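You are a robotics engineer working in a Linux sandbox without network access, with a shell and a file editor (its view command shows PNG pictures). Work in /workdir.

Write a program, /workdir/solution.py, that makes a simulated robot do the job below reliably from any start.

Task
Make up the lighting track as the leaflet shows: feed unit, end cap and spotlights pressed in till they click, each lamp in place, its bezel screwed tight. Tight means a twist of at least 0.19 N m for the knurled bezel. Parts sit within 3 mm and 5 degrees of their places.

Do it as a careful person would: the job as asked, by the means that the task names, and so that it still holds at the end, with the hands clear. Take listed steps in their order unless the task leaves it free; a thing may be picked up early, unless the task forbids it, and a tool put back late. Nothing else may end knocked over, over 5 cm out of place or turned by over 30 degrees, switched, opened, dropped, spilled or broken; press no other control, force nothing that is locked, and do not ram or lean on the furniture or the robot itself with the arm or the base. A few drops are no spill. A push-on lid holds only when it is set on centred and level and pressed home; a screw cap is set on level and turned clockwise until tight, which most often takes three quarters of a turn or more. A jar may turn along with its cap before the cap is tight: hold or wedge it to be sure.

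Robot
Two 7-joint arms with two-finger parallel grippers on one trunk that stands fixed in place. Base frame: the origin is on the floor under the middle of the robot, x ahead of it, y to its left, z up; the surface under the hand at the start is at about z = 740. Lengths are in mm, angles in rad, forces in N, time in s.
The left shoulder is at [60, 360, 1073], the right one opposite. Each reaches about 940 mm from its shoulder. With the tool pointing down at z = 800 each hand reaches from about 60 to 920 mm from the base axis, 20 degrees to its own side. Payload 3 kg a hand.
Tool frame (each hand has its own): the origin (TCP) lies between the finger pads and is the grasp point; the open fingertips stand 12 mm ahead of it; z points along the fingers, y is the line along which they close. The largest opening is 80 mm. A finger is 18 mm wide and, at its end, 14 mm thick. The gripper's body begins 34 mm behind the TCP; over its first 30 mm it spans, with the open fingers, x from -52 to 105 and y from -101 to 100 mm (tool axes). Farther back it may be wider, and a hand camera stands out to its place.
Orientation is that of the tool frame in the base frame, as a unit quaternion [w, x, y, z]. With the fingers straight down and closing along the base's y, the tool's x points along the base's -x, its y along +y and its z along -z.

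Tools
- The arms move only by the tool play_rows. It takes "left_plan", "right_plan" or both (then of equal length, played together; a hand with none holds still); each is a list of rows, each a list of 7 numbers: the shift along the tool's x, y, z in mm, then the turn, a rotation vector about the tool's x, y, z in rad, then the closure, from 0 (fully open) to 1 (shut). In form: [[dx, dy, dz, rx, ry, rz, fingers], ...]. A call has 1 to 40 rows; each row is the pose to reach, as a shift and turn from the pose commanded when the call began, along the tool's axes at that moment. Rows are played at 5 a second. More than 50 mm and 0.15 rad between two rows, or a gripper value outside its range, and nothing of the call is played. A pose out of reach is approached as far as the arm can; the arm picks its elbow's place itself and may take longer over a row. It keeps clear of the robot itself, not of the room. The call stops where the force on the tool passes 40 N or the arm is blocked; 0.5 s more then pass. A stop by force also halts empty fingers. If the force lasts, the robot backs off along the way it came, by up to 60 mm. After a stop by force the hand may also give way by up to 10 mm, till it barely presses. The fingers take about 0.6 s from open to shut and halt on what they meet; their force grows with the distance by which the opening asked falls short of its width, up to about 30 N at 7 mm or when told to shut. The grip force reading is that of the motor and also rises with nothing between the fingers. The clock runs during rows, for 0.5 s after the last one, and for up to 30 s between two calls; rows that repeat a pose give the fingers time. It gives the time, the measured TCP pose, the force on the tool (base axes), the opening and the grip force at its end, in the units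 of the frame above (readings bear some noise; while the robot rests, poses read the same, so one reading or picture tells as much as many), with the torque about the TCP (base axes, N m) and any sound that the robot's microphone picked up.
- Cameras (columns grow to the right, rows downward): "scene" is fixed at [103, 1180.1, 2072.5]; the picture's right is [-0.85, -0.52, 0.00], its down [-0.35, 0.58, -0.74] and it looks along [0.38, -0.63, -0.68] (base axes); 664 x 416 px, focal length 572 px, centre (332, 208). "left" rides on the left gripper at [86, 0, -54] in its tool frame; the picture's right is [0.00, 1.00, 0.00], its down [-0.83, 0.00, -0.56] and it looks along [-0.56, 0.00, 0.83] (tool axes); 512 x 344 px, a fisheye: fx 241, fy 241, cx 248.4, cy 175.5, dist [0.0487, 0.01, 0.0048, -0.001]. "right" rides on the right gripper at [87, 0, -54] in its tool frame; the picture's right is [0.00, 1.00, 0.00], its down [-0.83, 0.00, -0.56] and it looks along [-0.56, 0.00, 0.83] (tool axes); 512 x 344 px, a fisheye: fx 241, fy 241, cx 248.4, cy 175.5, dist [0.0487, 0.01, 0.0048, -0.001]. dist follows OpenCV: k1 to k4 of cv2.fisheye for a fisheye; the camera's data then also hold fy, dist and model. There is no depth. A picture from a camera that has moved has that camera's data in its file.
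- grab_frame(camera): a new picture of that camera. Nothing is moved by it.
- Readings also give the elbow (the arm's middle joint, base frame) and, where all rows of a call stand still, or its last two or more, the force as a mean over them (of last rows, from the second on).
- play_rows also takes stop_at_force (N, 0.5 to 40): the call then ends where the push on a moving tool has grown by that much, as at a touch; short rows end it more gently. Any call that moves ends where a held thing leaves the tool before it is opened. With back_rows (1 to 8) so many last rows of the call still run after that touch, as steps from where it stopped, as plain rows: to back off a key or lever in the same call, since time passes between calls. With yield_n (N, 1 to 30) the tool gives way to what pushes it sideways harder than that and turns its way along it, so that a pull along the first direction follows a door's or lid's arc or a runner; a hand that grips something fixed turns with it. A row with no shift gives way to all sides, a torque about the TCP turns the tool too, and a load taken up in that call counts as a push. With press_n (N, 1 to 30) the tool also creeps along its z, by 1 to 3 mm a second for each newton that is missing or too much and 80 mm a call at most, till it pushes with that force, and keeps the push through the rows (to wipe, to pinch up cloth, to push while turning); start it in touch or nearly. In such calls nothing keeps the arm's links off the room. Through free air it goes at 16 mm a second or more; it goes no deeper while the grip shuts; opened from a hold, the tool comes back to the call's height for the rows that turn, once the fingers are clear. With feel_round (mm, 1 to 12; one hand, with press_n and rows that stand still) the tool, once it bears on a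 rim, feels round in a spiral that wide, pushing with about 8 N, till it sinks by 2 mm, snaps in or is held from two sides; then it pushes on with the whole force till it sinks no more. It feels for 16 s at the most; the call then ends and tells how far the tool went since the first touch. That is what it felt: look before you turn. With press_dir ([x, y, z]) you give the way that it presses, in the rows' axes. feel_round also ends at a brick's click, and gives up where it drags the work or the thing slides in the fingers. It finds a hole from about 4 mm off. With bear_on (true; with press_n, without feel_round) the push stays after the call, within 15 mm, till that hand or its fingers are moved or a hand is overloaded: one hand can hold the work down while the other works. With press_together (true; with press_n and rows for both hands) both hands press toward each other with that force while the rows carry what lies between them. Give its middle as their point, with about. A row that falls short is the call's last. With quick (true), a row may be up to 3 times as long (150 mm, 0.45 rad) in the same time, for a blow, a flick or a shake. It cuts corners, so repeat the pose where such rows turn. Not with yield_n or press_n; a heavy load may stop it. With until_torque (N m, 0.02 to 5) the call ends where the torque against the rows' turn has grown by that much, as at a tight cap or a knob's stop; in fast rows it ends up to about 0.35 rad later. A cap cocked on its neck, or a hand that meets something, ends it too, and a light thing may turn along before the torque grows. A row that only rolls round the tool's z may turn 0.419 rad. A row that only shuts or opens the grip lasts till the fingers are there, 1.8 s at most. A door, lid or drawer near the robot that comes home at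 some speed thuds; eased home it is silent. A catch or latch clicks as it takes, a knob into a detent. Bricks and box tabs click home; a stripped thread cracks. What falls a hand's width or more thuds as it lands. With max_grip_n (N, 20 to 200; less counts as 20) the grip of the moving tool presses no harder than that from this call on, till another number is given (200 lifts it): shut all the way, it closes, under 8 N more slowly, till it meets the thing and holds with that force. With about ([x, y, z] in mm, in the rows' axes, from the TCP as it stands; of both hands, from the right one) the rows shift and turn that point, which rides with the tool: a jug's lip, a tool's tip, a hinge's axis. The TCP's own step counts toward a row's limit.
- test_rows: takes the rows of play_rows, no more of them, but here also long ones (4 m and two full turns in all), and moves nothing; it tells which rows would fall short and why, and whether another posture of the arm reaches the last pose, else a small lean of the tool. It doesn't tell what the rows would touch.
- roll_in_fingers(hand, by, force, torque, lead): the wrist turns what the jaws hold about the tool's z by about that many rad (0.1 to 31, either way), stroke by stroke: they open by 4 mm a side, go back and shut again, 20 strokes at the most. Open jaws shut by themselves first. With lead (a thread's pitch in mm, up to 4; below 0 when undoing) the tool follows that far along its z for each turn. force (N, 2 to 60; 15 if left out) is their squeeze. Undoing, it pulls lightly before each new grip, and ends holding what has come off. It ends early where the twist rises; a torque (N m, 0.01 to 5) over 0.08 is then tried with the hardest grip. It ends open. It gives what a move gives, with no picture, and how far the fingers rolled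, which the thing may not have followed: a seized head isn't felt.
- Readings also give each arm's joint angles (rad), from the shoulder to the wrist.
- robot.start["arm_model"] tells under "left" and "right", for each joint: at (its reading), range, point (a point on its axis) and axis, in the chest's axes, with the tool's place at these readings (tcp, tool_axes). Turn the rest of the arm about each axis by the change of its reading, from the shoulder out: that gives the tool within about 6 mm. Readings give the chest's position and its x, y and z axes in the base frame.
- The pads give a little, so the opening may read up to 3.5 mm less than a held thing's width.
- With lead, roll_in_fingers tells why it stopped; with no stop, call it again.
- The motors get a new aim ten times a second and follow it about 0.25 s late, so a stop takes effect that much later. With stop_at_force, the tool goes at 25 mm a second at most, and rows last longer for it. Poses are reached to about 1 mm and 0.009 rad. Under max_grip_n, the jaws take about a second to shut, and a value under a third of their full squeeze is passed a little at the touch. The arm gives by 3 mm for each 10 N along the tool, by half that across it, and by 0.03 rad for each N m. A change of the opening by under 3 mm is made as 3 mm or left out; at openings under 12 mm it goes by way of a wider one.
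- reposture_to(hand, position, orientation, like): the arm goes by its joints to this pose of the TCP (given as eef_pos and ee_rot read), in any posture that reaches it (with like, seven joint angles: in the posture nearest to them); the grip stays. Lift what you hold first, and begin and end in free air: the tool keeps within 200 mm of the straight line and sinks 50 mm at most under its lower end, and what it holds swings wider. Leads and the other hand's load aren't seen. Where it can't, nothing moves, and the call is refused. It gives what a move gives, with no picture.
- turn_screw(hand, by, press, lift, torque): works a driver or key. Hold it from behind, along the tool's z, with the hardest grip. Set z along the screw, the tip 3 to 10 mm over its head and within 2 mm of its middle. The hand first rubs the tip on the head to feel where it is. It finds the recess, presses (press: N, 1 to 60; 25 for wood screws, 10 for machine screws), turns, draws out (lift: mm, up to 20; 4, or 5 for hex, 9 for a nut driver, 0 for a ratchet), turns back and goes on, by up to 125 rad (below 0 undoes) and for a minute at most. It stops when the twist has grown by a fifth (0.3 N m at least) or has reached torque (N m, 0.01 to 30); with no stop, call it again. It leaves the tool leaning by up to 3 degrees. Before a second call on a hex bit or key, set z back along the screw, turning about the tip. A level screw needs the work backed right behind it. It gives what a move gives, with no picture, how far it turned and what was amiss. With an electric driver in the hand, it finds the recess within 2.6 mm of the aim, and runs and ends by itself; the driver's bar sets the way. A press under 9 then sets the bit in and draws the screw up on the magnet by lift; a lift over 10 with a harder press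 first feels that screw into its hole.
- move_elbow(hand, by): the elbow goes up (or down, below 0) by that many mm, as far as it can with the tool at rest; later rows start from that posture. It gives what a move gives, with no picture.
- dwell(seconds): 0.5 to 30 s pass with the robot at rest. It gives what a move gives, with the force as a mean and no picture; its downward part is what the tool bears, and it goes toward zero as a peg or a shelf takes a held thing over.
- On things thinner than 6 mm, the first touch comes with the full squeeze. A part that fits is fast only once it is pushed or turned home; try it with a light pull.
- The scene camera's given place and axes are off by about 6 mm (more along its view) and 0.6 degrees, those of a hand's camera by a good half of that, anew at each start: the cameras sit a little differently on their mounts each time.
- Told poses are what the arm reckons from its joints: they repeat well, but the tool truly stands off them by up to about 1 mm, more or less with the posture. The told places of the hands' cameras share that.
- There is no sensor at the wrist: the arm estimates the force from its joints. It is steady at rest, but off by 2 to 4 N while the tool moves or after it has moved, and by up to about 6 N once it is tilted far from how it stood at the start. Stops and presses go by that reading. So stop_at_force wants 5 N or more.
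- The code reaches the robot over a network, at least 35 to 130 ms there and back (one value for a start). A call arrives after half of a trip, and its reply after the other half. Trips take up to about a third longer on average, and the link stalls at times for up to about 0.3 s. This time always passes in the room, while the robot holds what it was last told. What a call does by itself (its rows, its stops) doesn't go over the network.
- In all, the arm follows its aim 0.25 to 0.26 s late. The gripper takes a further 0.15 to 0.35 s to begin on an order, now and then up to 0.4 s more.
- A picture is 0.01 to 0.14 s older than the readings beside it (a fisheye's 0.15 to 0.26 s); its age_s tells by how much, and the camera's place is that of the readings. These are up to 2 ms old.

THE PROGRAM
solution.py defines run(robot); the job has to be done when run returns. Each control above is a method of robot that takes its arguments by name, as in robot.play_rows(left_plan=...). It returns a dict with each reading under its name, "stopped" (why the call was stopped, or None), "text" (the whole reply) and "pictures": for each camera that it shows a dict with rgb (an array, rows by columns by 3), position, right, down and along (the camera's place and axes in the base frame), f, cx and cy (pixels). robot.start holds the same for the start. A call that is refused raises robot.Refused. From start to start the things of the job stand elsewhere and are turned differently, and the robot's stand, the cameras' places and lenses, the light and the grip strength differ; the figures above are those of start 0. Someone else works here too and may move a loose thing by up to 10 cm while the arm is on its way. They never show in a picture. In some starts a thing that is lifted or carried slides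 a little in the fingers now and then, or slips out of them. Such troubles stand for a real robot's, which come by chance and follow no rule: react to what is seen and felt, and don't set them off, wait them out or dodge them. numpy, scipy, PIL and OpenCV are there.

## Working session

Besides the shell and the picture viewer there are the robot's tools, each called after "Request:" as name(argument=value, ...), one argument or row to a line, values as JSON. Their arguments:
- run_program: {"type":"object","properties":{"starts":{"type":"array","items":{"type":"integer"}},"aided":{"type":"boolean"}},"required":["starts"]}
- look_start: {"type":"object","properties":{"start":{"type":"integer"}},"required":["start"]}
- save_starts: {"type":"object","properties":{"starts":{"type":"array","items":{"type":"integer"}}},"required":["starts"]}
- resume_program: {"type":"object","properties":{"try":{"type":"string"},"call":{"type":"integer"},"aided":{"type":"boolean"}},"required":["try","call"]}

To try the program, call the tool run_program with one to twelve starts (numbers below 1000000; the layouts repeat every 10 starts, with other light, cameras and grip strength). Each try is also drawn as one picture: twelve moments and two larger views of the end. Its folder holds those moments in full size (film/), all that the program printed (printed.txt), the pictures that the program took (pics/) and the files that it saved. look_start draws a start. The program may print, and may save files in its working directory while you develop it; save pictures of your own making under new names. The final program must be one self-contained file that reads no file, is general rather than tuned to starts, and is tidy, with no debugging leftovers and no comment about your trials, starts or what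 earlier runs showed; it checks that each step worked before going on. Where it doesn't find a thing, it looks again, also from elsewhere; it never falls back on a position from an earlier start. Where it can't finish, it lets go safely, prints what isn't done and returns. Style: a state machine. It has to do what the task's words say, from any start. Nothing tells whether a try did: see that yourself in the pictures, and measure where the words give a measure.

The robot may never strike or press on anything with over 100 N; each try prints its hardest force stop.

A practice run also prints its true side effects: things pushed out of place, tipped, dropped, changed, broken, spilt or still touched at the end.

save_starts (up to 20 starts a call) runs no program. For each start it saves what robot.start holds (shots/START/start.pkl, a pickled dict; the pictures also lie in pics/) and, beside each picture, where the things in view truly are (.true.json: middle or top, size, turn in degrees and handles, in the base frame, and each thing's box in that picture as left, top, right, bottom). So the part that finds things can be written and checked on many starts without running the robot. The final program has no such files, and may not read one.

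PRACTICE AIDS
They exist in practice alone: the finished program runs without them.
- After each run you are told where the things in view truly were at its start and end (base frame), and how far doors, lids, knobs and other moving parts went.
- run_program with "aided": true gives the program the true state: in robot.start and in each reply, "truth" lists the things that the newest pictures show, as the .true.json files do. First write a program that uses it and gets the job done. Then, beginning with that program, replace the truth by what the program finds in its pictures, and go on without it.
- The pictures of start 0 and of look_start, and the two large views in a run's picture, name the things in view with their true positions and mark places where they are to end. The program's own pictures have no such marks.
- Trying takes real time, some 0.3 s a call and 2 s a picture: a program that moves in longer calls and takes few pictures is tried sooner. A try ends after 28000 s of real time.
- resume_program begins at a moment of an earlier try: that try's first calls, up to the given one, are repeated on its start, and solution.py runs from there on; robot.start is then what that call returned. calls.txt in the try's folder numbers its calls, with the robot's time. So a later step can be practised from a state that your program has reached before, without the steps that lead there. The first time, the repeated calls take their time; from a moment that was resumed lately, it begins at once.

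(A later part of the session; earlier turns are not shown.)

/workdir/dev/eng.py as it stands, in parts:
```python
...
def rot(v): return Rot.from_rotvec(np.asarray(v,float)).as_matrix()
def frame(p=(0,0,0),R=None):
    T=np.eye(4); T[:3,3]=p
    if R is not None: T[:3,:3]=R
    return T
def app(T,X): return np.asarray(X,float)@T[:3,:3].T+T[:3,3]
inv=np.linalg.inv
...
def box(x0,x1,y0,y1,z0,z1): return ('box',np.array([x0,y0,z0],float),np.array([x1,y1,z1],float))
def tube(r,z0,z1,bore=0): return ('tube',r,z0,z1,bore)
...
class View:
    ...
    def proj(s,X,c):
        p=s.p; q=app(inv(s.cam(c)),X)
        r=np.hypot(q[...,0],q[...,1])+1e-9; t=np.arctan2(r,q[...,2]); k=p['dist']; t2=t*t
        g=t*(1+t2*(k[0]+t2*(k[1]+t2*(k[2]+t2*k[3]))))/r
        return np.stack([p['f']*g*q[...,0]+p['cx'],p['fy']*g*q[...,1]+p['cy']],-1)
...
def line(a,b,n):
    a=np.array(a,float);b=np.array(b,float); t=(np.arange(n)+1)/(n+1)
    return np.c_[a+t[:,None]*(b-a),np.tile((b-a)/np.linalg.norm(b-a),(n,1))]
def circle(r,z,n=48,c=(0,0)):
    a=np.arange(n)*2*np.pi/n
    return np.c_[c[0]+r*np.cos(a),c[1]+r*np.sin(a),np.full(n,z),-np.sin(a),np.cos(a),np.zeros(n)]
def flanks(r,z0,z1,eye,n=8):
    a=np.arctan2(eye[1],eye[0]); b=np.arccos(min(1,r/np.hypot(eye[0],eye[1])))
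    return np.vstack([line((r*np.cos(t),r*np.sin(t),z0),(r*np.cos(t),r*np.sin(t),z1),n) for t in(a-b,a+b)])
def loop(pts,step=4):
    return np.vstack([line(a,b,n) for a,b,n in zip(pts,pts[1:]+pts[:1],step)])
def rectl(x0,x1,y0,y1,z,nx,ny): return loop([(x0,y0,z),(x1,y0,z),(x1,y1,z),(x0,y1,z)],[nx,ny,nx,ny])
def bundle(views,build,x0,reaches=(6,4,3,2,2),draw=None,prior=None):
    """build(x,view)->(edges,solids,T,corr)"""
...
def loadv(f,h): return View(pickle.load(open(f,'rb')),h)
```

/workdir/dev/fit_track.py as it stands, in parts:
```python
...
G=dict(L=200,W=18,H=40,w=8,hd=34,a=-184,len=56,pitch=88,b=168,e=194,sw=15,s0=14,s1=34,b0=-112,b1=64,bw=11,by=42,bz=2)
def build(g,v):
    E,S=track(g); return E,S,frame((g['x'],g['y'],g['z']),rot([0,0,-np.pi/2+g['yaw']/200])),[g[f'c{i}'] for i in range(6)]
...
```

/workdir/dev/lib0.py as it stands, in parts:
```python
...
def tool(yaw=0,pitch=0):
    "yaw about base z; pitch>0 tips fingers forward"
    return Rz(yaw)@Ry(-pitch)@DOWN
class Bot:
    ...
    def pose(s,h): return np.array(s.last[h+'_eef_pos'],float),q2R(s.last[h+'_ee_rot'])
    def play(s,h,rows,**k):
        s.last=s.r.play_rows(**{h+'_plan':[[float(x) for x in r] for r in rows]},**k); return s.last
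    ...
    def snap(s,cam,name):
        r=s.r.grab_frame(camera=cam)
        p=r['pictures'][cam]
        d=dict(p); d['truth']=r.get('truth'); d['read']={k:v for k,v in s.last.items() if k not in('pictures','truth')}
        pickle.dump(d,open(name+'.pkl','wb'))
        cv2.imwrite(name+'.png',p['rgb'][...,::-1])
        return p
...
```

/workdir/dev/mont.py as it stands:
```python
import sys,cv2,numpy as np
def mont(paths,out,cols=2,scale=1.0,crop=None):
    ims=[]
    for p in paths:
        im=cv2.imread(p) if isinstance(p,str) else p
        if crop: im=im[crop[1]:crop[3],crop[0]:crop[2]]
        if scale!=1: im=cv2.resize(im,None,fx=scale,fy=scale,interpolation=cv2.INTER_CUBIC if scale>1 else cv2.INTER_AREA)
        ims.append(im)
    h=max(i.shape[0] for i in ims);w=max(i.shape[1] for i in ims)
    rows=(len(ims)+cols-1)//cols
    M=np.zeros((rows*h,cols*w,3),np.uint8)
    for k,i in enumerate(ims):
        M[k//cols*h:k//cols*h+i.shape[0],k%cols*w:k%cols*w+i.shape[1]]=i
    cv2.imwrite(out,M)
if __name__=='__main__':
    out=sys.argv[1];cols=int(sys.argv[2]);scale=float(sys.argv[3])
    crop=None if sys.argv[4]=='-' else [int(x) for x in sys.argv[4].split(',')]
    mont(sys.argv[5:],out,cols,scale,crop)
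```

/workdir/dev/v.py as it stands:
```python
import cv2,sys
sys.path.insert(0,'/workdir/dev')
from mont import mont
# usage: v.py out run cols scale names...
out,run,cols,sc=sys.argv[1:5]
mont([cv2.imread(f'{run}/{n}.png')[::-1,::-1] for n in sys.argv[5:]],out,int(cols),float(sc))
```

View /workdir/v/a.png

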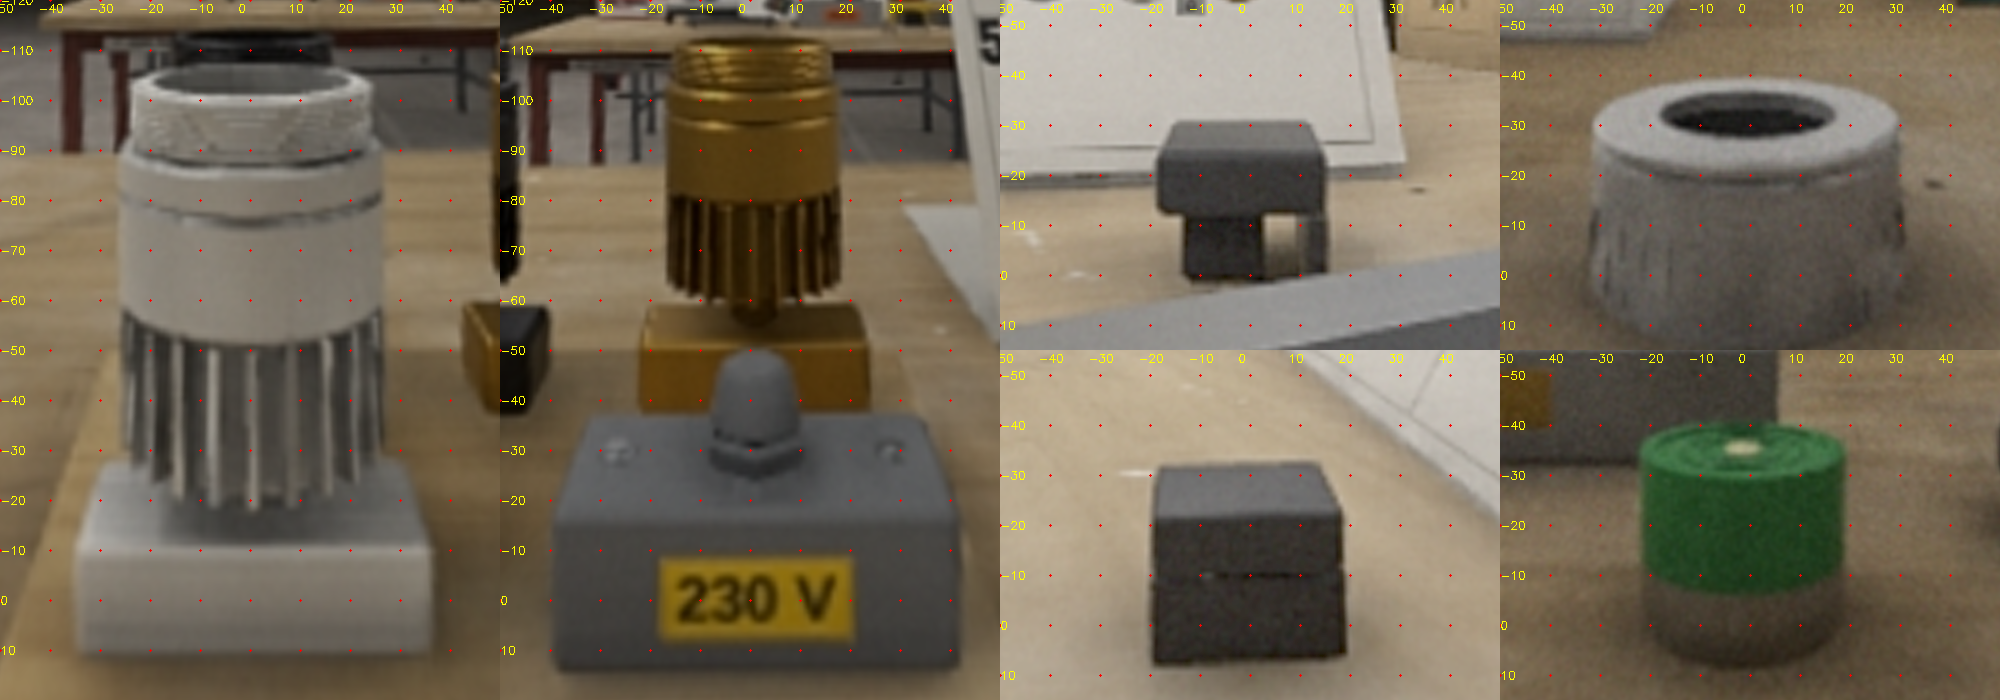

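```bash
cd /workdir; cat > dev/t2.py <<'E'
import sys,glob; sys.path.insert(0,'/workdir/dev')
from fit_track import *
G.update(H=36,w=8,hd=31,a=-183,len=56,pitch=90,b=178,e=194,sw=16,s0=12,s1=30,b0=-110,b1=70,bw=12,by=42,bz=2.5)
r=lambda x:{k:round(float(v),2) for k,v in x.items()}
C={}
for h,pat in(('left','L'),('right','R')):
    views=[loadv(f,h) for f in sorted(glob.glob(f'runs/006_start1/{pat}?.pkl'))]
    x0=dict(x=725,y=149,z=740,yaw=0,**{f'c{i}':0 for i in range(6)})
    x1=bundle(views,lambda g,v:build({**G,**g},v),x0,(8,6,4,2),prior={'z':10}); print(r(x1)); C[h]=[x1[f'c{i}'] for i in range(6)]
def boxe(x0,x1,y0,y1,z0,z1,nx=8,ny=6,nz=4,bottom=True):
    E=[rectl(x0,x1,y0,y1,z1,nx,ny)]+[line((x,y,z0),(x,y,z1),nz) for x in(x0,x1) for y in(y0,y1)]
    if bottom: E.append(rectl(x0,x1,y0,y1,z0,nx,ny))
    return np.vstack(E)
def T_(g,z): return frame((g['x'],g['y'],z),rot([0,0,np.radians(g.get('yaw',0))]))
def eye(v,T): return app(inv(T),v.T[:3,3])
def body(g,v):
    T=T_(g,762); e=eye(v,T)
    E=np.vstack([boxe(-g['a'],g['a'],-g['b'],g['b'],0,g['h']),circle(g['rt'],g['top']),circle(g['ri'],g['top']),flanks(g['r'],60,88,e),circle(g['r'],g['z0']),circle(g['rd'],g['zf'],24)])
    return E,[box(-g['a'],g['a'],-g['b'],g['b'],0,g['h']),tube(g['r'],30,g['zf']),tube(g['r'],g['zf'],90,g['ri']),tube(g['rt'],90,g['top'],g['ri'])],T,C[v.h]
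def feed(g,v):
    T=T_(g,762); e=eye(v,T)
    E=np.vstack([boxe(-g['a'],g['a'],-g['b'],g['b'],0,g['h']),flanks(g['r'],35,42,e,3),loop([(-g['lw'],-18,g['l0']),(g['lw'],-18,g['l0']),(g['lw'],-18,g['l1']),(-g['lw'],-18,g['l1'])],[6,4,6,4])*[1,g['b']/18,1,1,1,1]])
    return E,[box(-g['a'],g['a'],-g['b'],g['b'],0,g['h']),tube(g['r'],20,47)],T,C[v.h]
def block(g,v):
    T=T_(g,740); return boxe(-g['a'],g['a'],-g['b'],g['b'],0,g['h'],20,16,3,False),[box(-g['a'],g['a'],-g['b'],g['b'],0,g['h'])],T,C[v.h]
def bezel(g,v):
    T=T_(g,740); return np.vstack([circle(g['rt'],g['h']),circle(g['ri'],g['h']),flanks(g['r'],4,24,eye(v,T))]),[tube(g['rt'],0,g['h'],g['ri'])],T,C[v.h]
def lamp(g,v):
    T=T_(g,740); return np.vstack([circle(g['r'],g['h']),circle(g['r'],g['z0']),circle(g['rd'],g['hd'],16),flanks(g['r'],14,30,eye(v,T))]),[tube(g['r'],0,g['h'])],T,C[v.h]
def cap(g,v):
    T=T_(g,740); B=[(-g['a'],g['a'],-g['b'],g['b'],g['h0'],g['h']),(g['p0'],g['p1'],-g['pw'],g['pw'],0,g['h0']),(g['s0'],g['a'],-g['b'],g['b'],0,g['h0'])]
    return np.vstack([boxe(*B[0],6,6,3)]+[line((x,y,1),(x,y,13),4) for b in B[1:] for x in b[:2] for y in b[2:4]]),[box(*b) for b in B],T,C[v.h]
L=lambda p,h:[loadv(f,h) for f in sorted(glob.glob(f'runs/006_start1/{p}?.pkl'))]
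B=L('B','left');P=L('P','right');Cv=L('C','right')+L('R','right')[1:]
ims=[]
def go(views,f,g,pos,k=0):
    x=bundle(views,lambda a,v:f({**g,**a},v),pos,(5,3)); d=[]
    x=bundle(views,f,{**g,**x},(5,4,3,2,2),d); print(f.__name__,r(x))
    v=views[k]; E,S,T,c=f(x,v); u=v.proj(app(T,E[:,:3]).mean(0)[None],c)[0]*3; cx,cy=int(1536-u[0]),int(1032-u[1])
    ims.append(cv2.copyMakeBorder(d[k].copy(),250,250,250,250,0)[cy:cy+500,cx:cx+500])
gb=dict(a=33,b=18,h=20,rt=24,ri=20.5,top=104,r=26,z0=58,rd=8,zf=76)
go(B,body,gb,dict(x=651,y=532,yaw=-70),3);go(B,body,gb,dict(x=765,y=472,yaw=-70),4)
go(B,feed,dict(a=37,b=18,h=28,r=8,lw=17,l0=6,l1=22),dict(x=684,y=442,yaw=-70),3)
go(B,block,dict(a=95,b=72,h=22),dict(x=708,y=502,yaw=-70))
go(P,bezel,dict(rt=27.5,r=28,ri=15.5,h=29),dict(x=703,y=-146),1)
go(P,lamp,dict(r=19,h=32,z0=12,rd=3.5,hd=32),dict(x=675,y=-68),1)
go(Cv,cap,dict(a=15.5,b=18,h0=14,h=28,p0=-11,p1=3,pw=7,s0=12),dict(x=841,y=-5,yaw=-113),1)
mont(ims,'v/a.png',4,1)
E
time python3 dev/t2.py 2>&1 | grep -v '^median'
```

```text
{'x': 724.89, 'y': 148.94, 'z': 739.64, 'yaw': -0.55, 'c0': -2.26, 'c1': 0.8, 'c2': 3.38, 'c3': 0.42, 'c4': 2.57, 'c5': 0.46}
{'x': 725.17, 'y': 150.38, 'z': 738.44, 'yaw': -0.53, 'c0': -0.61, 'c1': -0.69, 'c2': 3.87, 'c3': 0.27, 'c4': -0.67, 'c5': 0.34}
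body {'a': 32.56, 'b': 14.29, 'h': 19.11, 'rt': 23.87, 'ri': 19.03, 'top': 103.48, 'r': 26.32, 'z0': 63.29, 'rd': 7.4, 'zf': 83.93, 'x': 651.33, 'y': 530.8, 'yaw': -69.19}
body {'a': 31.63, 'b': 13.49, 'h': 17.81, 'rt': 18.71, 'ri': 18.71, 'top': 103.52, 'r': 25.3, 'z0': 61.73, 'rd': 5.59, 'zf': 86.0, 'x': 765.19, 'y': 470.68, 'yaw': -69.61}
feed {'a': 36.1, 'b': 17.51, 'h': 28.5, 'r': 8.67, 'lw': 17.24, 'l0': 6.98, 'l1': 21.07, 'x': 684.2, 'y': 440.91, 'yaw': -69.55}
block {'a': 95.15, 'b': 72.02, 'h': 21.34, 'x': 708.05, 'y': 500.65, 'yaw': -69.72}
bezel {'rt': 27.63, 'r': 28.1, 'ri': 15.99, 'h': 27.1, 'x': 702.56, 'y': -145.8}
lamp {'r': 18.92, 'h': 30.01, 'z0': 11.46, 'rd': 3.42, 'hd': 30.13, 'x': 674.55, 'y': -67.15}
cap {'a': 14.86, 'b': 17.35, 'h0': 16.06, 'h': 26.05, 'p0': -11.55, 'p1': 3.87, 'pw': 6.25, 's0': 11.12, 'x': 840.82, 'y': -4.84, 'yaw': -113.08}
real	0m22.015s
user	0m29.780s
sys	0m0.447s
```

View /workdir/v/a.png

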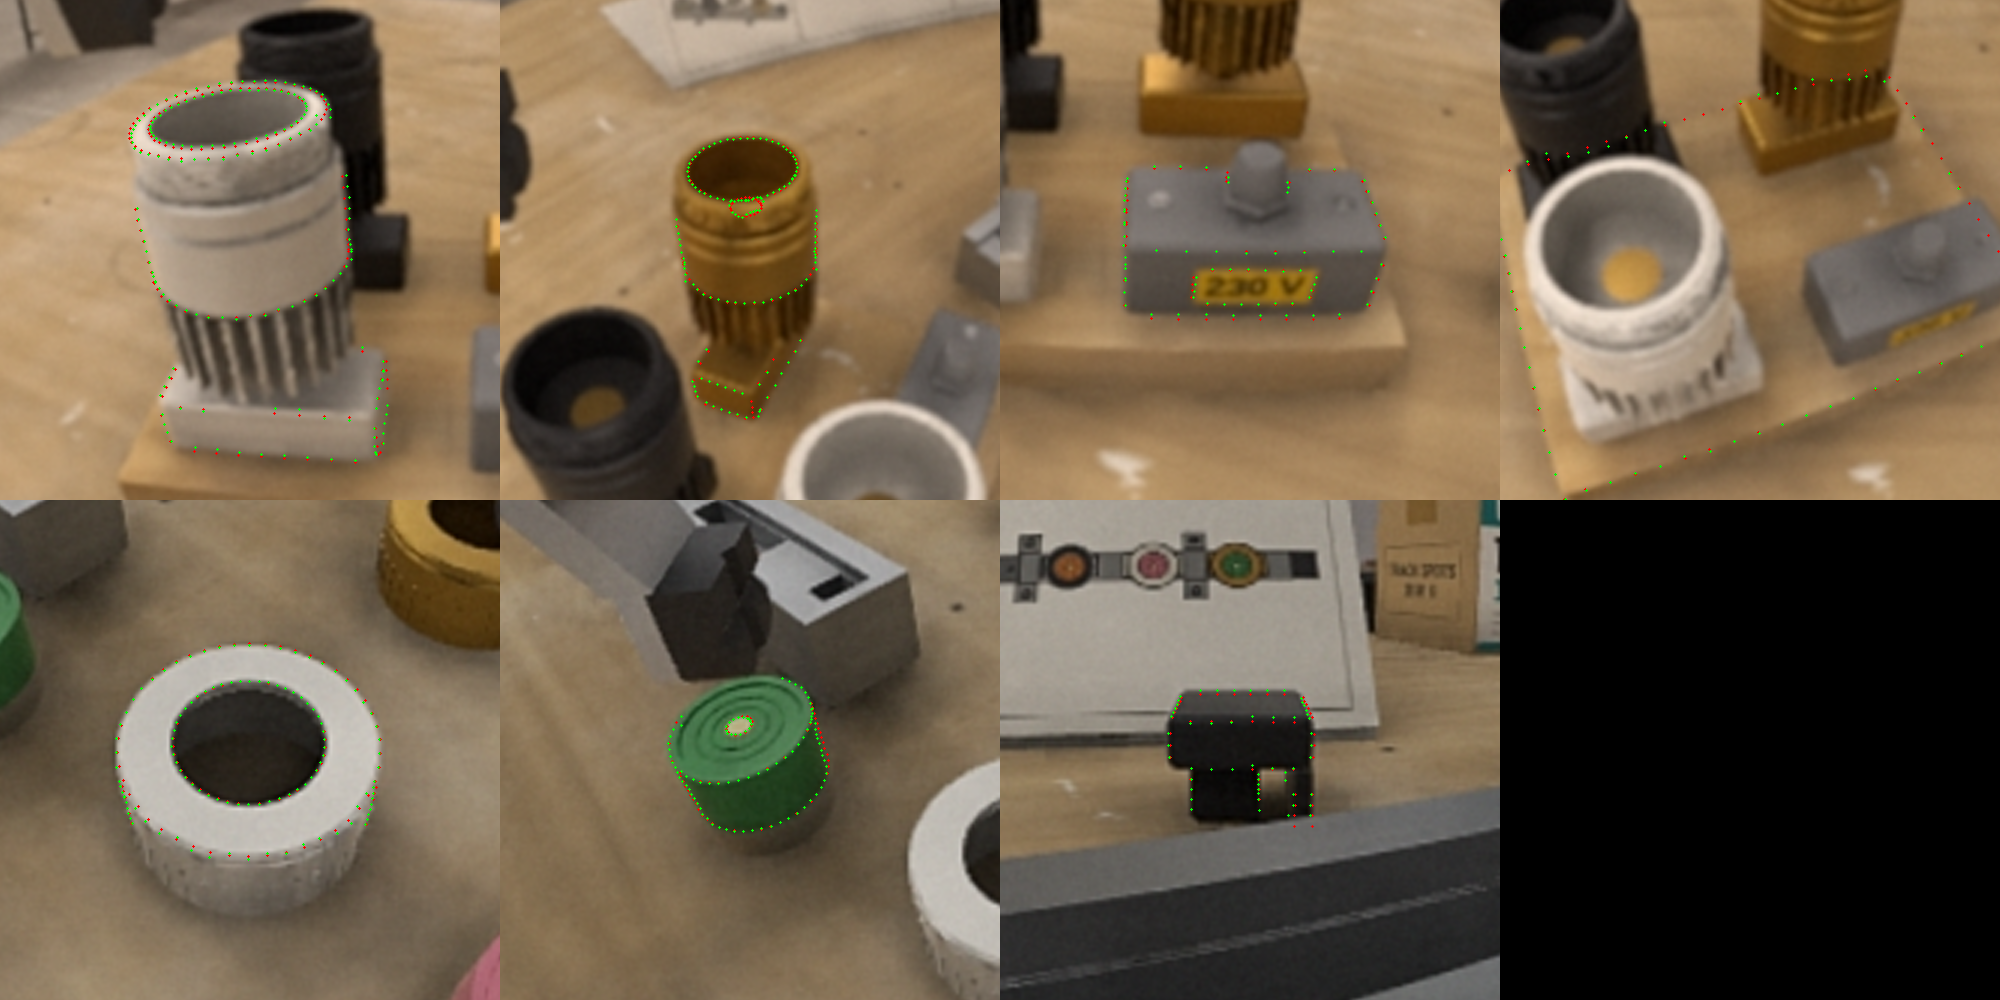

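```bash
cd /workdir; cat > dev/exp3.py <<'E'
SKIP=('clock','left_','right_','chest','left j','right j')
def say(b,h,tag):
    l=b.last; extra=[x for x in l['text'].split('\n') if not x.startswith(SKIP)]
    print(tag,'t',l['clock'],l[h+'_eef_pos'],'F',l[h+'_wrist_force'],'M',l[h+'_moment'],'w',l[h+'_gripper_width'],'g',l[h+'_grasp_force'],extra)
def thing(b,name,near):
    b.last=dict(b.last); r=b.r.grab_frame(camera='left'); L=[t for t in r['truth'] if t['name']==name]
    if not L: print('unseen');return
    t=min(L,key=lambda t:np.hypot(t['centre'][0]-near[0],t['centre'][1]-near[1])); print('   truth',t['name'],t['centre'],t['yaw'],t['tilt'],t['foot_top_z']); return t
def run(robot):
    b=Bot(robot); h='left'; TR=np.array([724.9,148.9]); ty=-.0027
    slot=lambda s:TR+s*np.array([np.sin(ty),-np.cos(ty)])
    b.go('right',[450,-450,1100])
    def pick(xy,z,yaw,w,name):
        b.go(h,[*xy,940],tool(yaw),g=1-w/80); b.go(h,[*xy,z+25],tool(yaw),step=25); b.go(h,[*xy,z],tool(yaw),step=6,hold=1,stop_at_force=8); say(b,h,'down')
        b.go(h,g=1,hold=2); say(b,h,'shut')
        p=b.pose(h)[0]; b.go(h,p+[0,0,25],step=6); say(b,h,'lift'); b.go(h,[*xy,990]); b.snap(h,name+'_held')
    def put(xy,z,yaw,name,feel):
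        b.go(h,[*xy,990],tool(yaw)); b.go(h,[*xy,z+25],tool(yaw),hold=2); b.go(h,[*xy,z+22],tool(yaw),hold=2); say(b,h,'over'); b.snap(h,name+'_over')
        b.go(h,[*xy,z-3],tool(yaw),step=2,stop_at_force=6); say(b,h,f'touch (seat {z})')
        for n in feel:
            b.play(h,[[0,0,0,0,0,0,1]]*8,**n); say(b,h,str(n))
        b.snap(h,name+'_in')
        b.go(h,g=0.05,hold=2); say(b,h,'open'); b.go(h,[*xy,980],step=20)
    a=np.radians(20)
    pick((684.2,441),803,a+np.radians(42),50,'feed')
    put(slot(-155),817,np.radians(42)+ty,'feed',[dict(press_n=12),dict(press_n=20),dict(press_n=30)]); thing(b,'track feed unit',slot(-155))
    pick((651.3,530.8),844,a,80,'white')
    put(slot(25),858,ty,'white',[dict(press_n=28,feel_round=4)]); thing(b,'spotlight body',slot(25))
    pick((675,-68.5),775,0,60,'lamp')
    put(slot(25),776+84+35,0,'lamp',[dict(press_n=8,feel_round=3)]); thing(b,'lamp module',slot(25))
E
cat dev/lib0.py dev/exp3.py > solution.py
```

```text
(no output)
```

Request:
run_program(
  starts=[1],
  aided=true,
)

```text
start 1: the program ran to its end; ended at 110 s after 54 calls; force stops 0; side effects: none; picture: runs/007_start1/film.png
truly, at the start (base frame, mm): lamp module middle [594.0, -140.0, 756.0], turned -64.0 degrees; lamp module middle [701.0, -229.0, 756.0], turned -83.0 degrees; lamp module middle [675.0, -68.0, 756.0], turned -63.0 degrees; track feed unit middle [684.0, 442.0, 778.0], turned -70.0 degrees; track end cap middle [841.0, -5.0, 754.0], turned -113.0 degrees; spotlight body middle [731.0, 562.0, 806.0], turned -70.0 degrees; knurled bezel middle [728.0, -318.0, 754.0], turned -88.0 degrees; spotlight body middle [651.0, 532.0, 806.0], turned -70.0 degrees; knurled bezel middle [703.0, -146.0,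 754.0], turned -74.0 degrees; spotlight body middle [765.0, 472.0, 806.0], turned -70.0 degrees; knurled bezel middle [808.0, -136.0, 754.0], turned -75.0 degrees
truly, at the end (base frame, mm): lamp module middle [594.0, -140.0, 756.0], turned -64.0 degrees; lamp module middle [701.0, -229.0, 756.0], turned -83.0 degrees; lamp module middle [724.0, 124.0, 877.0], turned -63.0 degrees; track feed unit middle [725.0, 305.0, 792.0], turned -89.0 degrees; track end cap middle [841.0, -5.0, 754.0], turned -113.0 degrees; spotlight body middle [731.0, 562.0, 806.0], turned -70.0 degrees; knurled bezel middle [728.0, -318.0, 754.0], turned -88.0 degrees; spotlight body middle [725.0, 125.0, 821.0], turned -89.0 degrees; knurled bezel middle [703.0, -146.0, 754.0], turned -74.0 degrees; spotlight body middle [765.0, 472.0, 806.0], turned -70.0 degrees; knurled bezel middle [808.0, -136.0, 754.0], turned -75.0 degrees; leaflet middle [1045.0, 95.0, 873.0], turned -106.0 degrees; slotted block middle [708.0, 502.0, 751.0], turned -70.0 degrees
0.8, 0.4, 1.8] M [-0.01, 0.11, -0.03] w 18.6 g 34.2 ["stopped in row 13 (left hand): the force on the tool changed by as much as was asked; the commanded pose now lies on the row's line, as far along as the tool got"]
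{'press_n': 12} t 21.9 [725.8, 303.9, 819.6] F [-0.2, 1.2, 10.7] M [0.03, 0.21, -0.03] w 18.6 g 33.8 []
{'press_n': 20} t 24.1 [725.9, 303.9, 819.5] F [-4.5, 1.7, 20.0] M [0.03, 0.35, -0.15] w 18.6 g 33.9 []
{'press_n': 30} t 26.2 [725.2, 304.0, 818.4] F [-10.5, 1.6, 28.2] M [0.05, 0.43, -0.1] w 18.6 g 34.4 ['heard: snap']
open t 29.0 [725.1, 304.0, 818.5] F [0.9, 0.3, 1.8] M [0.01, 0.07, 0.0] w 75.6 g 0.0 []
   truth track feed unit [725.0, 305.0, 792.0] -89.0 0 [760.0, 824.0]
down t 36.2 [651.3, 531.2, 843.2] F [-1.2, 1.6, 3.0] M [-0.18, -0.29, -0.02] w 79.5 g 0.0 []
shut t 37.8 [651.3, 531.0, 843.4] F [-1.6, 0.8, 3.2] M [-0.07, -0.25, 0.03] w 51.9 g 33.8 []
lift t 39.3 [650.9, 530.7, 867.8] F [0.1, 0.6, -1.8] M [-0.05, -0.1, -0.24] w 51.9 g 34.4 []
over t 46.3 [725.2, 123.5, 880.8] F [-0.4, 1.2, -0.3] M [0.04, -0.17, 0.04] w 51.9 g 34.0 []
touch (seat 858) t 49.5 [724.9, 124.1, 859.1] F [-0.8, 3.4, 1.4] M [-0.21, -0.23, 0.05] w 51.9 g 34.1 ["stopped in row 13 (left hand): the force on the tool changed by as much as was asked; the commanded pose now lies on the row's line, as far along as the tool got"]
{'press_n': 28, 'feel_round': 4} t 66.7 [721.2, 126.9, 859.3] F [0.9, -6.8, 9.1] M [-0.64, 0.1, -0.07] w 51.9 g 33.8 ['the left tool went since the first touch: [-3.6, 3.0, 0.3]']
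open t 68.8 [721.5, 126.9, 859.5] F [-1.0, 2.2, 2.6] M [0.04, -0.38, -0.07] w 75.9 g 0.1 []
   truth spotlight body [725.0, 125.0, 821.0] -91.0 0 [761.0, 881.0]
down t 76.4 [675.0, -68.5, 773.7] F [-1.5, -0.5, 2.9] M [0.17, -0.2, -0.02] w 60.0 g 0.1 []
shut t 78.2 [675.0, -68.4, 773.7] F [-1.6, -0.5, 3.0] M [0.17, -0.2, -0.02] w 36.6 g 34.4 []
lift t 79.8 [674.9, -68.0, 799.0] F [0.1, 2.1, -0.8] M [-0.06, -0.05, -0.11] w 36.6 g 34.0 []
over t 85.5 [724.9, 123.7, 916.9] F [-2.5, 0.3, 1.1] M [-0.03, -0.38, 0.02] w 36.6 g 34.0 []
touch (seat 895) t 88.8 [725.3, 123.6, 895.0] F [-2.8, 1.4, 5.6] M [-0.04, -0.15, -0.11] w 36.6 g 34.4 []
{'press_n': 8, 'feel_round': 3} t 105.8 [724.2, 122.1, 894.9] F [0.7, 1.4, 9.3] M [-0.02, -0.5, -0.05] w 36.6 g 32.9 ['the left tool went since the first touch: [-1.6, -1.4, 0.0]']
open t 107.9 [724.3, 122.1, 895.1] F [-1.6, 0.9, 1.9] M [-0.01, -0.3, -0.03] w 75.6 g 0.1 []
   truth lamp module [724.0, 124.0, 877.0] -63.0 0 [861.0, 893.0]
```

```bash
cd /workdir; cat $(ls -d runs/* | tail -1)/printed.txt
```

```text
down t 7.1 [684.5, 441.2, 804.1] F [0.1, 1.2, 5.7] M [-0.02, -0.31, -0.04] w 49.8 g 0.1 []
shut t 8.9 [684.2, 441.0, 804.2] F [-0.1, 0.9, 5.6] M [-0.04, -0.16, -0.07] w 18.6 g 33.9 []
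lift t 10.4 [683.5, 441.3, 828.4] F [-0.9, 1.2, -0.4] M [-0.06, -0.27, -0.25] w 18.6 g 34.2 []
over t 16.4 [725.6, 304.2, 839.5] F [-1.4, 1.4, 0.1] M [-0.06, -0.25, -0.04] w 18.6 g 34.5 []
touch (seat 817) t 19.7 [725.5, 304.0, 819.7] F [0.8, 0.4, 1.8] M [-0.01, 0.11, -0.03] w 18.6 g 34.2 ["stopped in row 13 (left hand): the force on the tool changed by as much as was asked; the commanded pose now lies on the row's line, as far along as the tool got"]
{'press_n': 12} t 21.9 [725.8, 303.9, 819.6] F [-0.2, 1.2, 10.7] M [0.03, 0.21, -0.03] w 18.6 g 33.8 []
{'press_n': 20} t 24.1 [725.9, 303.9, 819.5] F [-4.5, 1.7, 20.0] M [0.03, 0.35, -0.15] w 18.6 g 33.9 []
{'press_n': 30} t 26.2 [725.2, 304.0, 818.4] F [-10.5, 1.6, 28.2] M [0.05, 0.43, -0.1] w 18.6 g 34.4 ['heard: snap']
open t 29.0 [725.1, 304.0, 818.5] F [0.9, 0.3, 1.8] M [0.01, 0.07, 0.0] w 75.6 g 0.0 []
   truth track feed unit [725.0, 305.0, 792.0] -89.0 0 [760.0, 824.0]
down t 36.2 [651.3, 531.2, 843.2] F [-1.2, 1.6, 3.0] M [-0.18, -0.29, -0.02] w 79.5 g 0.0 []
shut t 37.8 [651.3, 531.0, 843.4] F [-1.6, 0.8, 3.2] M [-0.07, -0.25, 0.03] w 51.9 g 33.8 []
lift t 39.3 [650.9, 530.7, 867.8] F [0.1, 0.6, -1.8] M [-0.05, -0.1, -0.24] w 51.9 g 34.4 []
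over t 46.3 [725.2, 123.5, 880.8] F [-0.4, 1.2, -0.3] M [0.04, -0.17, 0.04] w 51.9 g 34.0 []
touch (seat 858) t 49.5 [724.9, 124.1, 859.1] F [-0.8, 3.4, 1.4] M [-0.21, -0.23, 0.05] w 51.9 g 34.1 ["stopped in row 13 (left hand): the force on the tool changed by as much as was asked; the commanded pose now lies on the row's line, as far along as the tool got"]
{'press_n': 28, 'feel_round': 4} t 66.7 [721.2, 126.9, 859.3] F [0.9, -6.8, 9.1] M [-0.64, 0.1, -0.07] w 51.9 g 33.8 ['the left tool went since the first touch: [-3.6, 3.0, 0.3]']
open t 68.8 [721.5, 126.9, 859.5] F [-1.0, 2.2, 2.6] M [0.04, -0.38, -0.07] w 75.9 g 0.1 []
   truth spotlight body [725.0, 125.0, 821.0] -91.0 0 [761.0, 881.0]
down t 76.4 [675.0, -68.5, 773.7] F [-1.5, -0.5, 2.9] M [0.17, -0.2, -0.02] w 60.0 g 0.1 []
shut t 78.2 [675.0, -68.4, 773.7] F [-1.6, -0.5, 3.0] M [0.17, -0.2, -0.02] w 36.6 g 34.4 []
lift t 79.8 [674.9, -68.0, 799.0] F [0.1, 2.1, -0.8] M [-0.06, -0.05, -0.11] w 36.6 g 34.0 []
over t 85.5 [724.9, 123.7, 916.9] F [-2.5, 0.3, 1.1] M [-0.03, -0.38, 0.02] w 36.6 g 34.0 []
touch (seat 895) t 88.8 [725.3, 123.6, 895.0] F [-2.8, 1.4, 5.6] M [-0.04, -0.15, -0.11] w 36.6 g 34.4 []
{'press_n': 8, 'feel_round': 3} t 105.8 [724.2, 122.1, 894.9] F [0.7, 1.4, 9.3] M [-0.02, -0.5, -0.05] w 36.6 g 32.9 ['the left tool went since the first touch: [-1.6, -1.4, 0.0]']
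open t 107.9 [724.3, 122.1, 895.1] F [-1.6, 0.9, 1.9] M [-0.01, -0.3, -0.03] w 75.6 g 0.1 []
   truth lamp module [724.0, 124.0, 877.0] -63.0 0 [861.0, 893.0]
```

```bash
cd /workdir; python3 dev/v.py v/a.png runs/007_start1 3 1.3 feed_held feed_over feed_in white_held white_over white_in lamp_held lamp_over lamp_in
```

```text
(no output)
```

View /workdir/v/a.png

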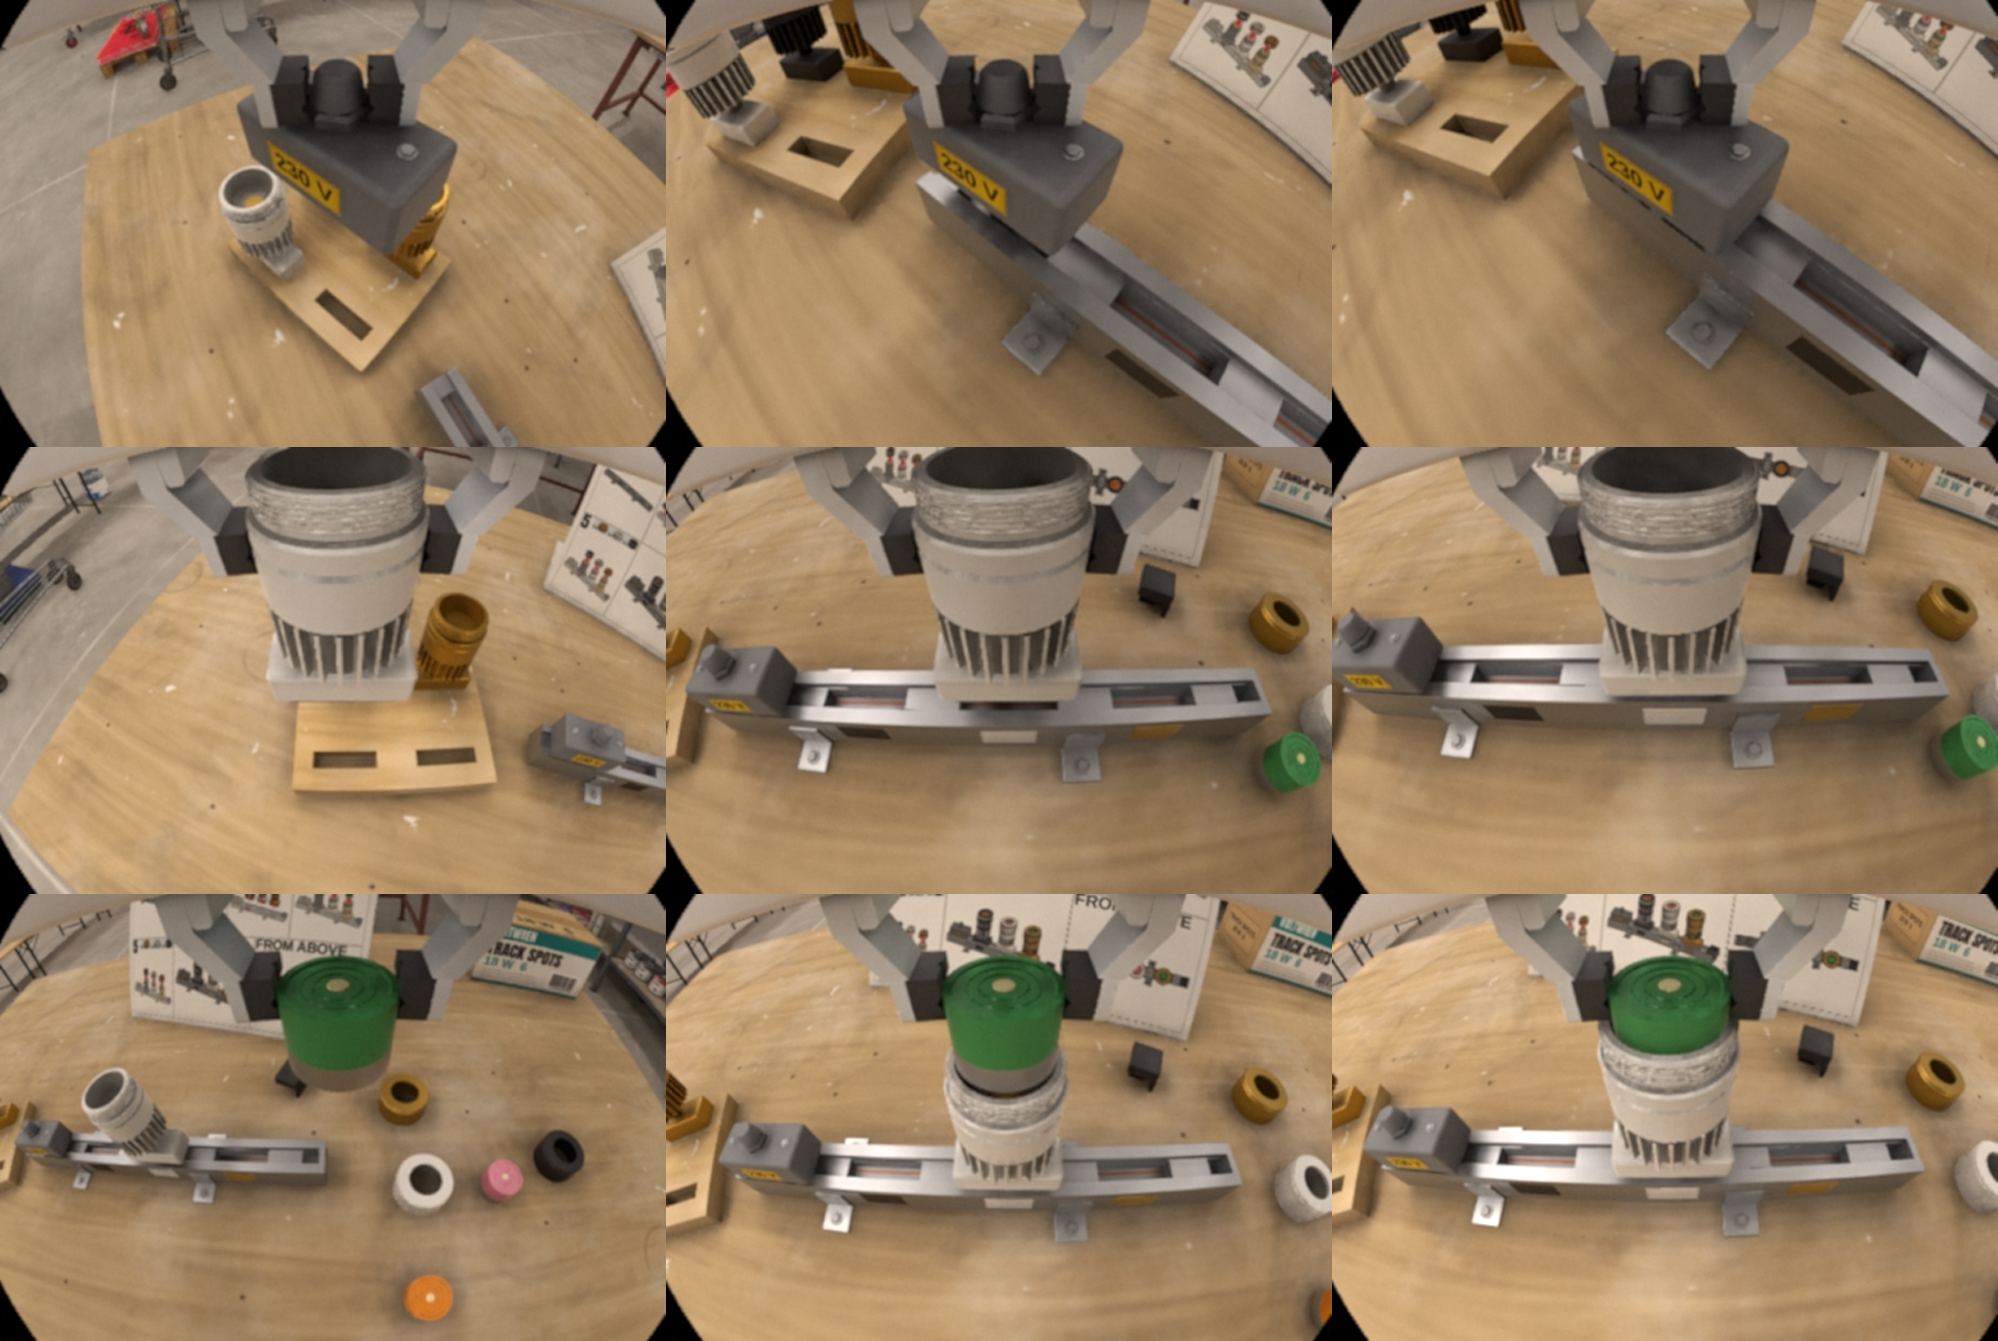

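```bash
cd /workdir; python3 - <<'E'
s=open('dev/exp3.py').read()
s=s[:s.index("    a=np.radians(20)")].replace("extra=[x for","extra=[x[:40] if x.startswith('stopped in') else x for")
s+='''    a=np.radians(20)
    pick((651.3,530.8),844,a,80,'white')
    c=slot(25); b.go(h,[*c,990],tool(ty))
    for dx,dy,da in [(1.5,0,0),(2.5,0,0),(-2,0,0),(0,2,0),(0,3.5,0),(0,0,.06),(4,0,0)]:
        xy=c+[dx,dy]; b.go(h,[*xy,880],tool(ty+da),hold=1); b.go(h,[*xy,855],tool(ty+da),step=2,stop_at_force=6); say(b,h,f'probe {dx,dy,da}')
        if (dx,dy,da)!=(4,0,0): p=b.pose(h)[0]; b.go(h,[p[0],p[1],880],step=5)
    b.play(h,[[0,0,0,0,0,0,1]]*8,press_n=28,feel_round=6); say(b,h,'feel')
    b.play(h,[[0,0,0,0,0,0,1]]*8,press_n=30); say(b,h,'press')
    b.go(h,g=0.05,hold=2); b.go(h,[*c,980],step=20); thing(b,'spotlight body',c)
    pick((675,-68.5),775,0,60,'lamp')
    put(slot(25),776+84+35,0,'lamp',[]); thing(b,'lamp module',slot(25))
    # cap
    b.go(h,[750,0,980]); t=thing(b,'track end cap',(841,-5)); ya=np.radians(t['yaw']+90); R=tool(ya,.42); P=np.array([*t['centre'][:2],770.])+[0,-1,0]-3*np.array([np.cos(ya),np.sin(ya),0])
    b.go(h,P+[0,0,70],R,g=.3); b.go(h,P,R,step=6,hold=1,stop_at_force=8); say(b,h,'cap down'); b.go(h,g=1,hold=2); say(b,h,'cap shut'); b.go(h,P+[0,0,80],step=15); b.snap(h,'cap_held')
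    c=slot(186+4); R=tool(ty,.42); b.go(h,[c[0]-3,c[1],850],R); b.go(h,[c[0]-3,c[1],812],R,hold=2); b.snap(h,'cap_over'); b.go(h,[c[0]-3,c[1],786],R,step=2,stop_at_force=6); say(b,h,'cap touch 790'); b.snap(h,'cap_in')
    b.go(h,g=.4,hold=2); b.go(h,[c[0]-3,c[1],850],R); thing(b,'track end cap',c); c=slot(186)
    b.go(h,[*c,830],tool(ty),g=1,hold=3); b.go(h,[*c,795],step=2,stop_at_force=6); say(b,h,'cap top')
    for n in (12,18,24,30): b.play(h,[[0,0,0,0,0,0,1]]*6,press_n=n); say(b,h,f'cap press {n}')
    b.go(h,[*c,990],g=0); thing(b,'track end cap',c)
    b.go(h,[550,400,1050]); h='right'
    pick((703,-145.5),762,0,80,'bez'); b.go(h,[560,0,900]); b.go(h,[560,0,775]); b.go(h,[560,0,755],step=2,stop_at_force=6); say(b,h,'set'); b.go(h,g=0,hold=2); b.go(h,[560,0,950]); b.go(h,[450,-450,1100]); h='left'
    b.go(h,[560,0,980]); t=thing(b,'knurled bezel',(560,0))
    pick((t['centre'][0],t['centre'][1]-1),762,0,80,'bez'); c=slot(25)
    b.go(h,[*c,990],tool(0)); b.go(h,[*c,920],hold=2); b.snap(h,'bez_over'); b.go(h,[*c,885],step=2,stop_at_force=6); say(b,h,'bez touch'); b.snap(h,'bez_on'); thing(b,'knurled bezel',c)
'''
open('dev/exp4.py','w').write(s)
E
cat dev/lib0.py dev/exp4.py > solution.py
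```

```text
(no output)
```

Request:
run_program(
  starts=[1],
  aided=true,
)

```text
start 1: the program ran to its end; ended at 173 s after 102 calls; force stops 0; side effects: lt bezel white is still touched; picture: runs/008_start1/film.png
truly, at the start (base frame, mm): lamp module middle [594.0, -140.0, 756.0], turned -64.0 degrees; lamp module middle [701.0, -229.0, 756.0], turned -83.0 degrees; lamp module middle [675.0, -68.0, 756.0], turned -63.0 degrees; track feed unit middle [684.0, 442.0, 778.0], turned -70.0 degrees; track end cap middle [841.0, -5.0, 754.0], turned -113.0 degrees; spotlight body middle [731.0, 562.0, 806.0], turned -70.0 degrees; knurled bezel middle [728.0, -318.0, 754.0], turned -88.0 degrees; spotlight body middle [651.0, 532.0, 806.0], turned -70.0 degrees; knurled bezel middle [703.0, -146.0, 754.0], turned -74.0 degrees; spotlight body middle [765.0, 472.0, 806.0], turned -70.0 degrees; knurled bezel middle [808.0, -136.0, 754.0], turned -75.0 degrees
truly, at the end (base frame, mm): lamp module middle [594.0, -140.0, 756.0], turned -64.0 degrees; lamp module middle [701.0, -229.0, 756.0], turned -83.0 degrees; lamp module middle [724.0, 125.0, 876.0], turned -62.0 degrees; track feed unit middle [684.0, 442.0, 778.0], turned -70.0 degrees; track end cap middle [725.0, -40.0, 775.0], turned -90.0 degrees; spotlight body middle [731.0, 562.0, 806.0], turned -70.0 degrees; knurled bezel middle [728.0, -318.0, 754.0], turned -88.0 degrees; spotlight body middle [725.0, 125.0, 820.0], turned -91.0 degrees; knurled bezel middle [724.0, 125.0, 895.0], turned -74.0 degrees; spotlight body middle [765.0, 472.0, 806.0], turned -70.0 degrees; knurled bezel middle [808.0, -136.0, 754.0], turned -75.0 degrees; leaflet middle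 [1045.0, 95.0, 873.0], turned -106.0 degrees; slotted block middle [708.0, 502.0, 751.0], turned -70.0 degrees
[-0.29, -0.11, -0.05] w 36.6 g 34.5 []
over t 85.1 [724.7, 123.4, 917.6] F [0.7, 0.9, 0.7] M [0.01, 0.03, -0.06] w 36.6 g 33.7 []
touch (seat 895) t 88.5 [724.9, 124.0, 894.6] F [-0.9, 0.7, 2.0] M [-0.07, -0.2, -0.05] w 36.6 g 33.7 ['stopped in row 13 (left hand): the force']
open t 90.2 [724.9, 124.0, 894.6] F [-1.0, 0.7, 1.9] M [-0.07, -0.2, -0.06] w 75.6 g 0.0 []
   truth lamp module [724.0, 125.0, 876.0] -62.0 0 [860.0, 892.0]
   truth track end cap [841.0, -5.0, 754.0] -113.0 0 [740.0, 768.0]
cap down t 100.0 [838.0, -5.1, 770.2] F [-1.5, -0.8, 3.7] M [0.31, -0.05, -0.04] w 55.5 g 0.1 []
cap shut t 101.6 [837.7, -5.0, 769.9] F [-1.4, -0.9, 2.2] M [0.16, -0.15, -0.07] w 30.3 g 34.2 []
cap touch 790 t 109.3 [720.9, -41.2, 791.2] F [-3.2, -0.2, 2.6] M [0.15, -0.16, 0.03] w 30.3 g 34.0 ['stopped in row 13 (left hand): the force']
   truth track end cap [725.0, -40.0, 775.0] -90.0 0 [761.0, 789.0]
cap top t 117.8 [724.8, -37.5, 801.8] F [-0.4, 1.6, 2.2] M [-0.04, -0.26, 0.11] w 0.0 g 26.5 ['heard: snap', 'stopped in row 17 (left hand): the force']
cap press 12 t 119.6 [724.9, -37.6, 801.7] F [-4.4, 2.7, 13.3] M [-0.01, -0.13, 0.1] w 0.0 g 26.5 []
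cap press 18 t 121.4 [725.0, -37.6, 801.7] F [-6.8, 4.3, 18.3] M [0.01, -0.04, 0.1] w 0.0 g 26.7 []
cap press 24 t 123.2 [725.2, -37.8, 801.7] F [-9.4, 5.9, 23.4] M [0.04, 0.03, 0.11] w 0.0 g 26.6 []
cap press 30 t 124.9 [725.3, -37.9, 801.6] F [-9.9, 7.2, 29.5] M [0.09, 0.09, 0.18] w 0.0 g 26.1 []
   truth track end cap [725.0, -40.0, 775.0] -90.0 0 [761.0, 789.0]
down t 136.2 [702.7, -145.4, 761.7] F [-0.4, 0.6, 0.7] M [0.11, -0.03, -0.2] w 80.1 g 0.1 []
shut t 137.7 [702.6, -145.5, 761.4] F [-0.3, 0.7, 0.5] M [0.09, -0.08, -0.16] w 53.7 g 34.1 []
lift t 139.3 [702.7, -145.2, 786.9] F [0.3, -0.5, -4.2] M [0.19, -0.08, -0.26] w 53.7 g 34.4 []
set t 147.0 [560.9, -0.2, 761.4] F [0.5, 0.3, -1.3] M [-0.11, 0.03, -0.07] w 53.7 g 34.0 ['stopped in row 10 (right hand): the forc']
   truth knurled bezel [561.0, 0.0, 754.0] -75.0 0 [740.0, 769.0]
down t 161.7 [561.2, -1.1, 762.5] F [-0.2, 0.9, 2.2] M [0.01, -0.01, -0.08] w 80.1 g 0.0 []
shut t 163.3 [560.8, -1.0, 762.5] F [0.1, 1.3, 1.6] M [-0.01, 0.08, -0.03] w 53.7 g 33.9 []
lift t 164.9 [560.5, -0.9, 787.6] F [1.8, 0.5, -0.5] M [0.0, 0.11, -0.26] w 53.7 g 34.1 []
bez touch t 172.9 [724.8, 124.0, 902.7] F [0.2, 1.9, 4.1] M [-0.21, 0.03, -0.07] w 53.7 g 34.2 ['stopped in row 11 (left hand): the force']
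   truth knurled bezel [724.0, 125.0, 895.0] -74.0 0 [880.0, 910.0]
```

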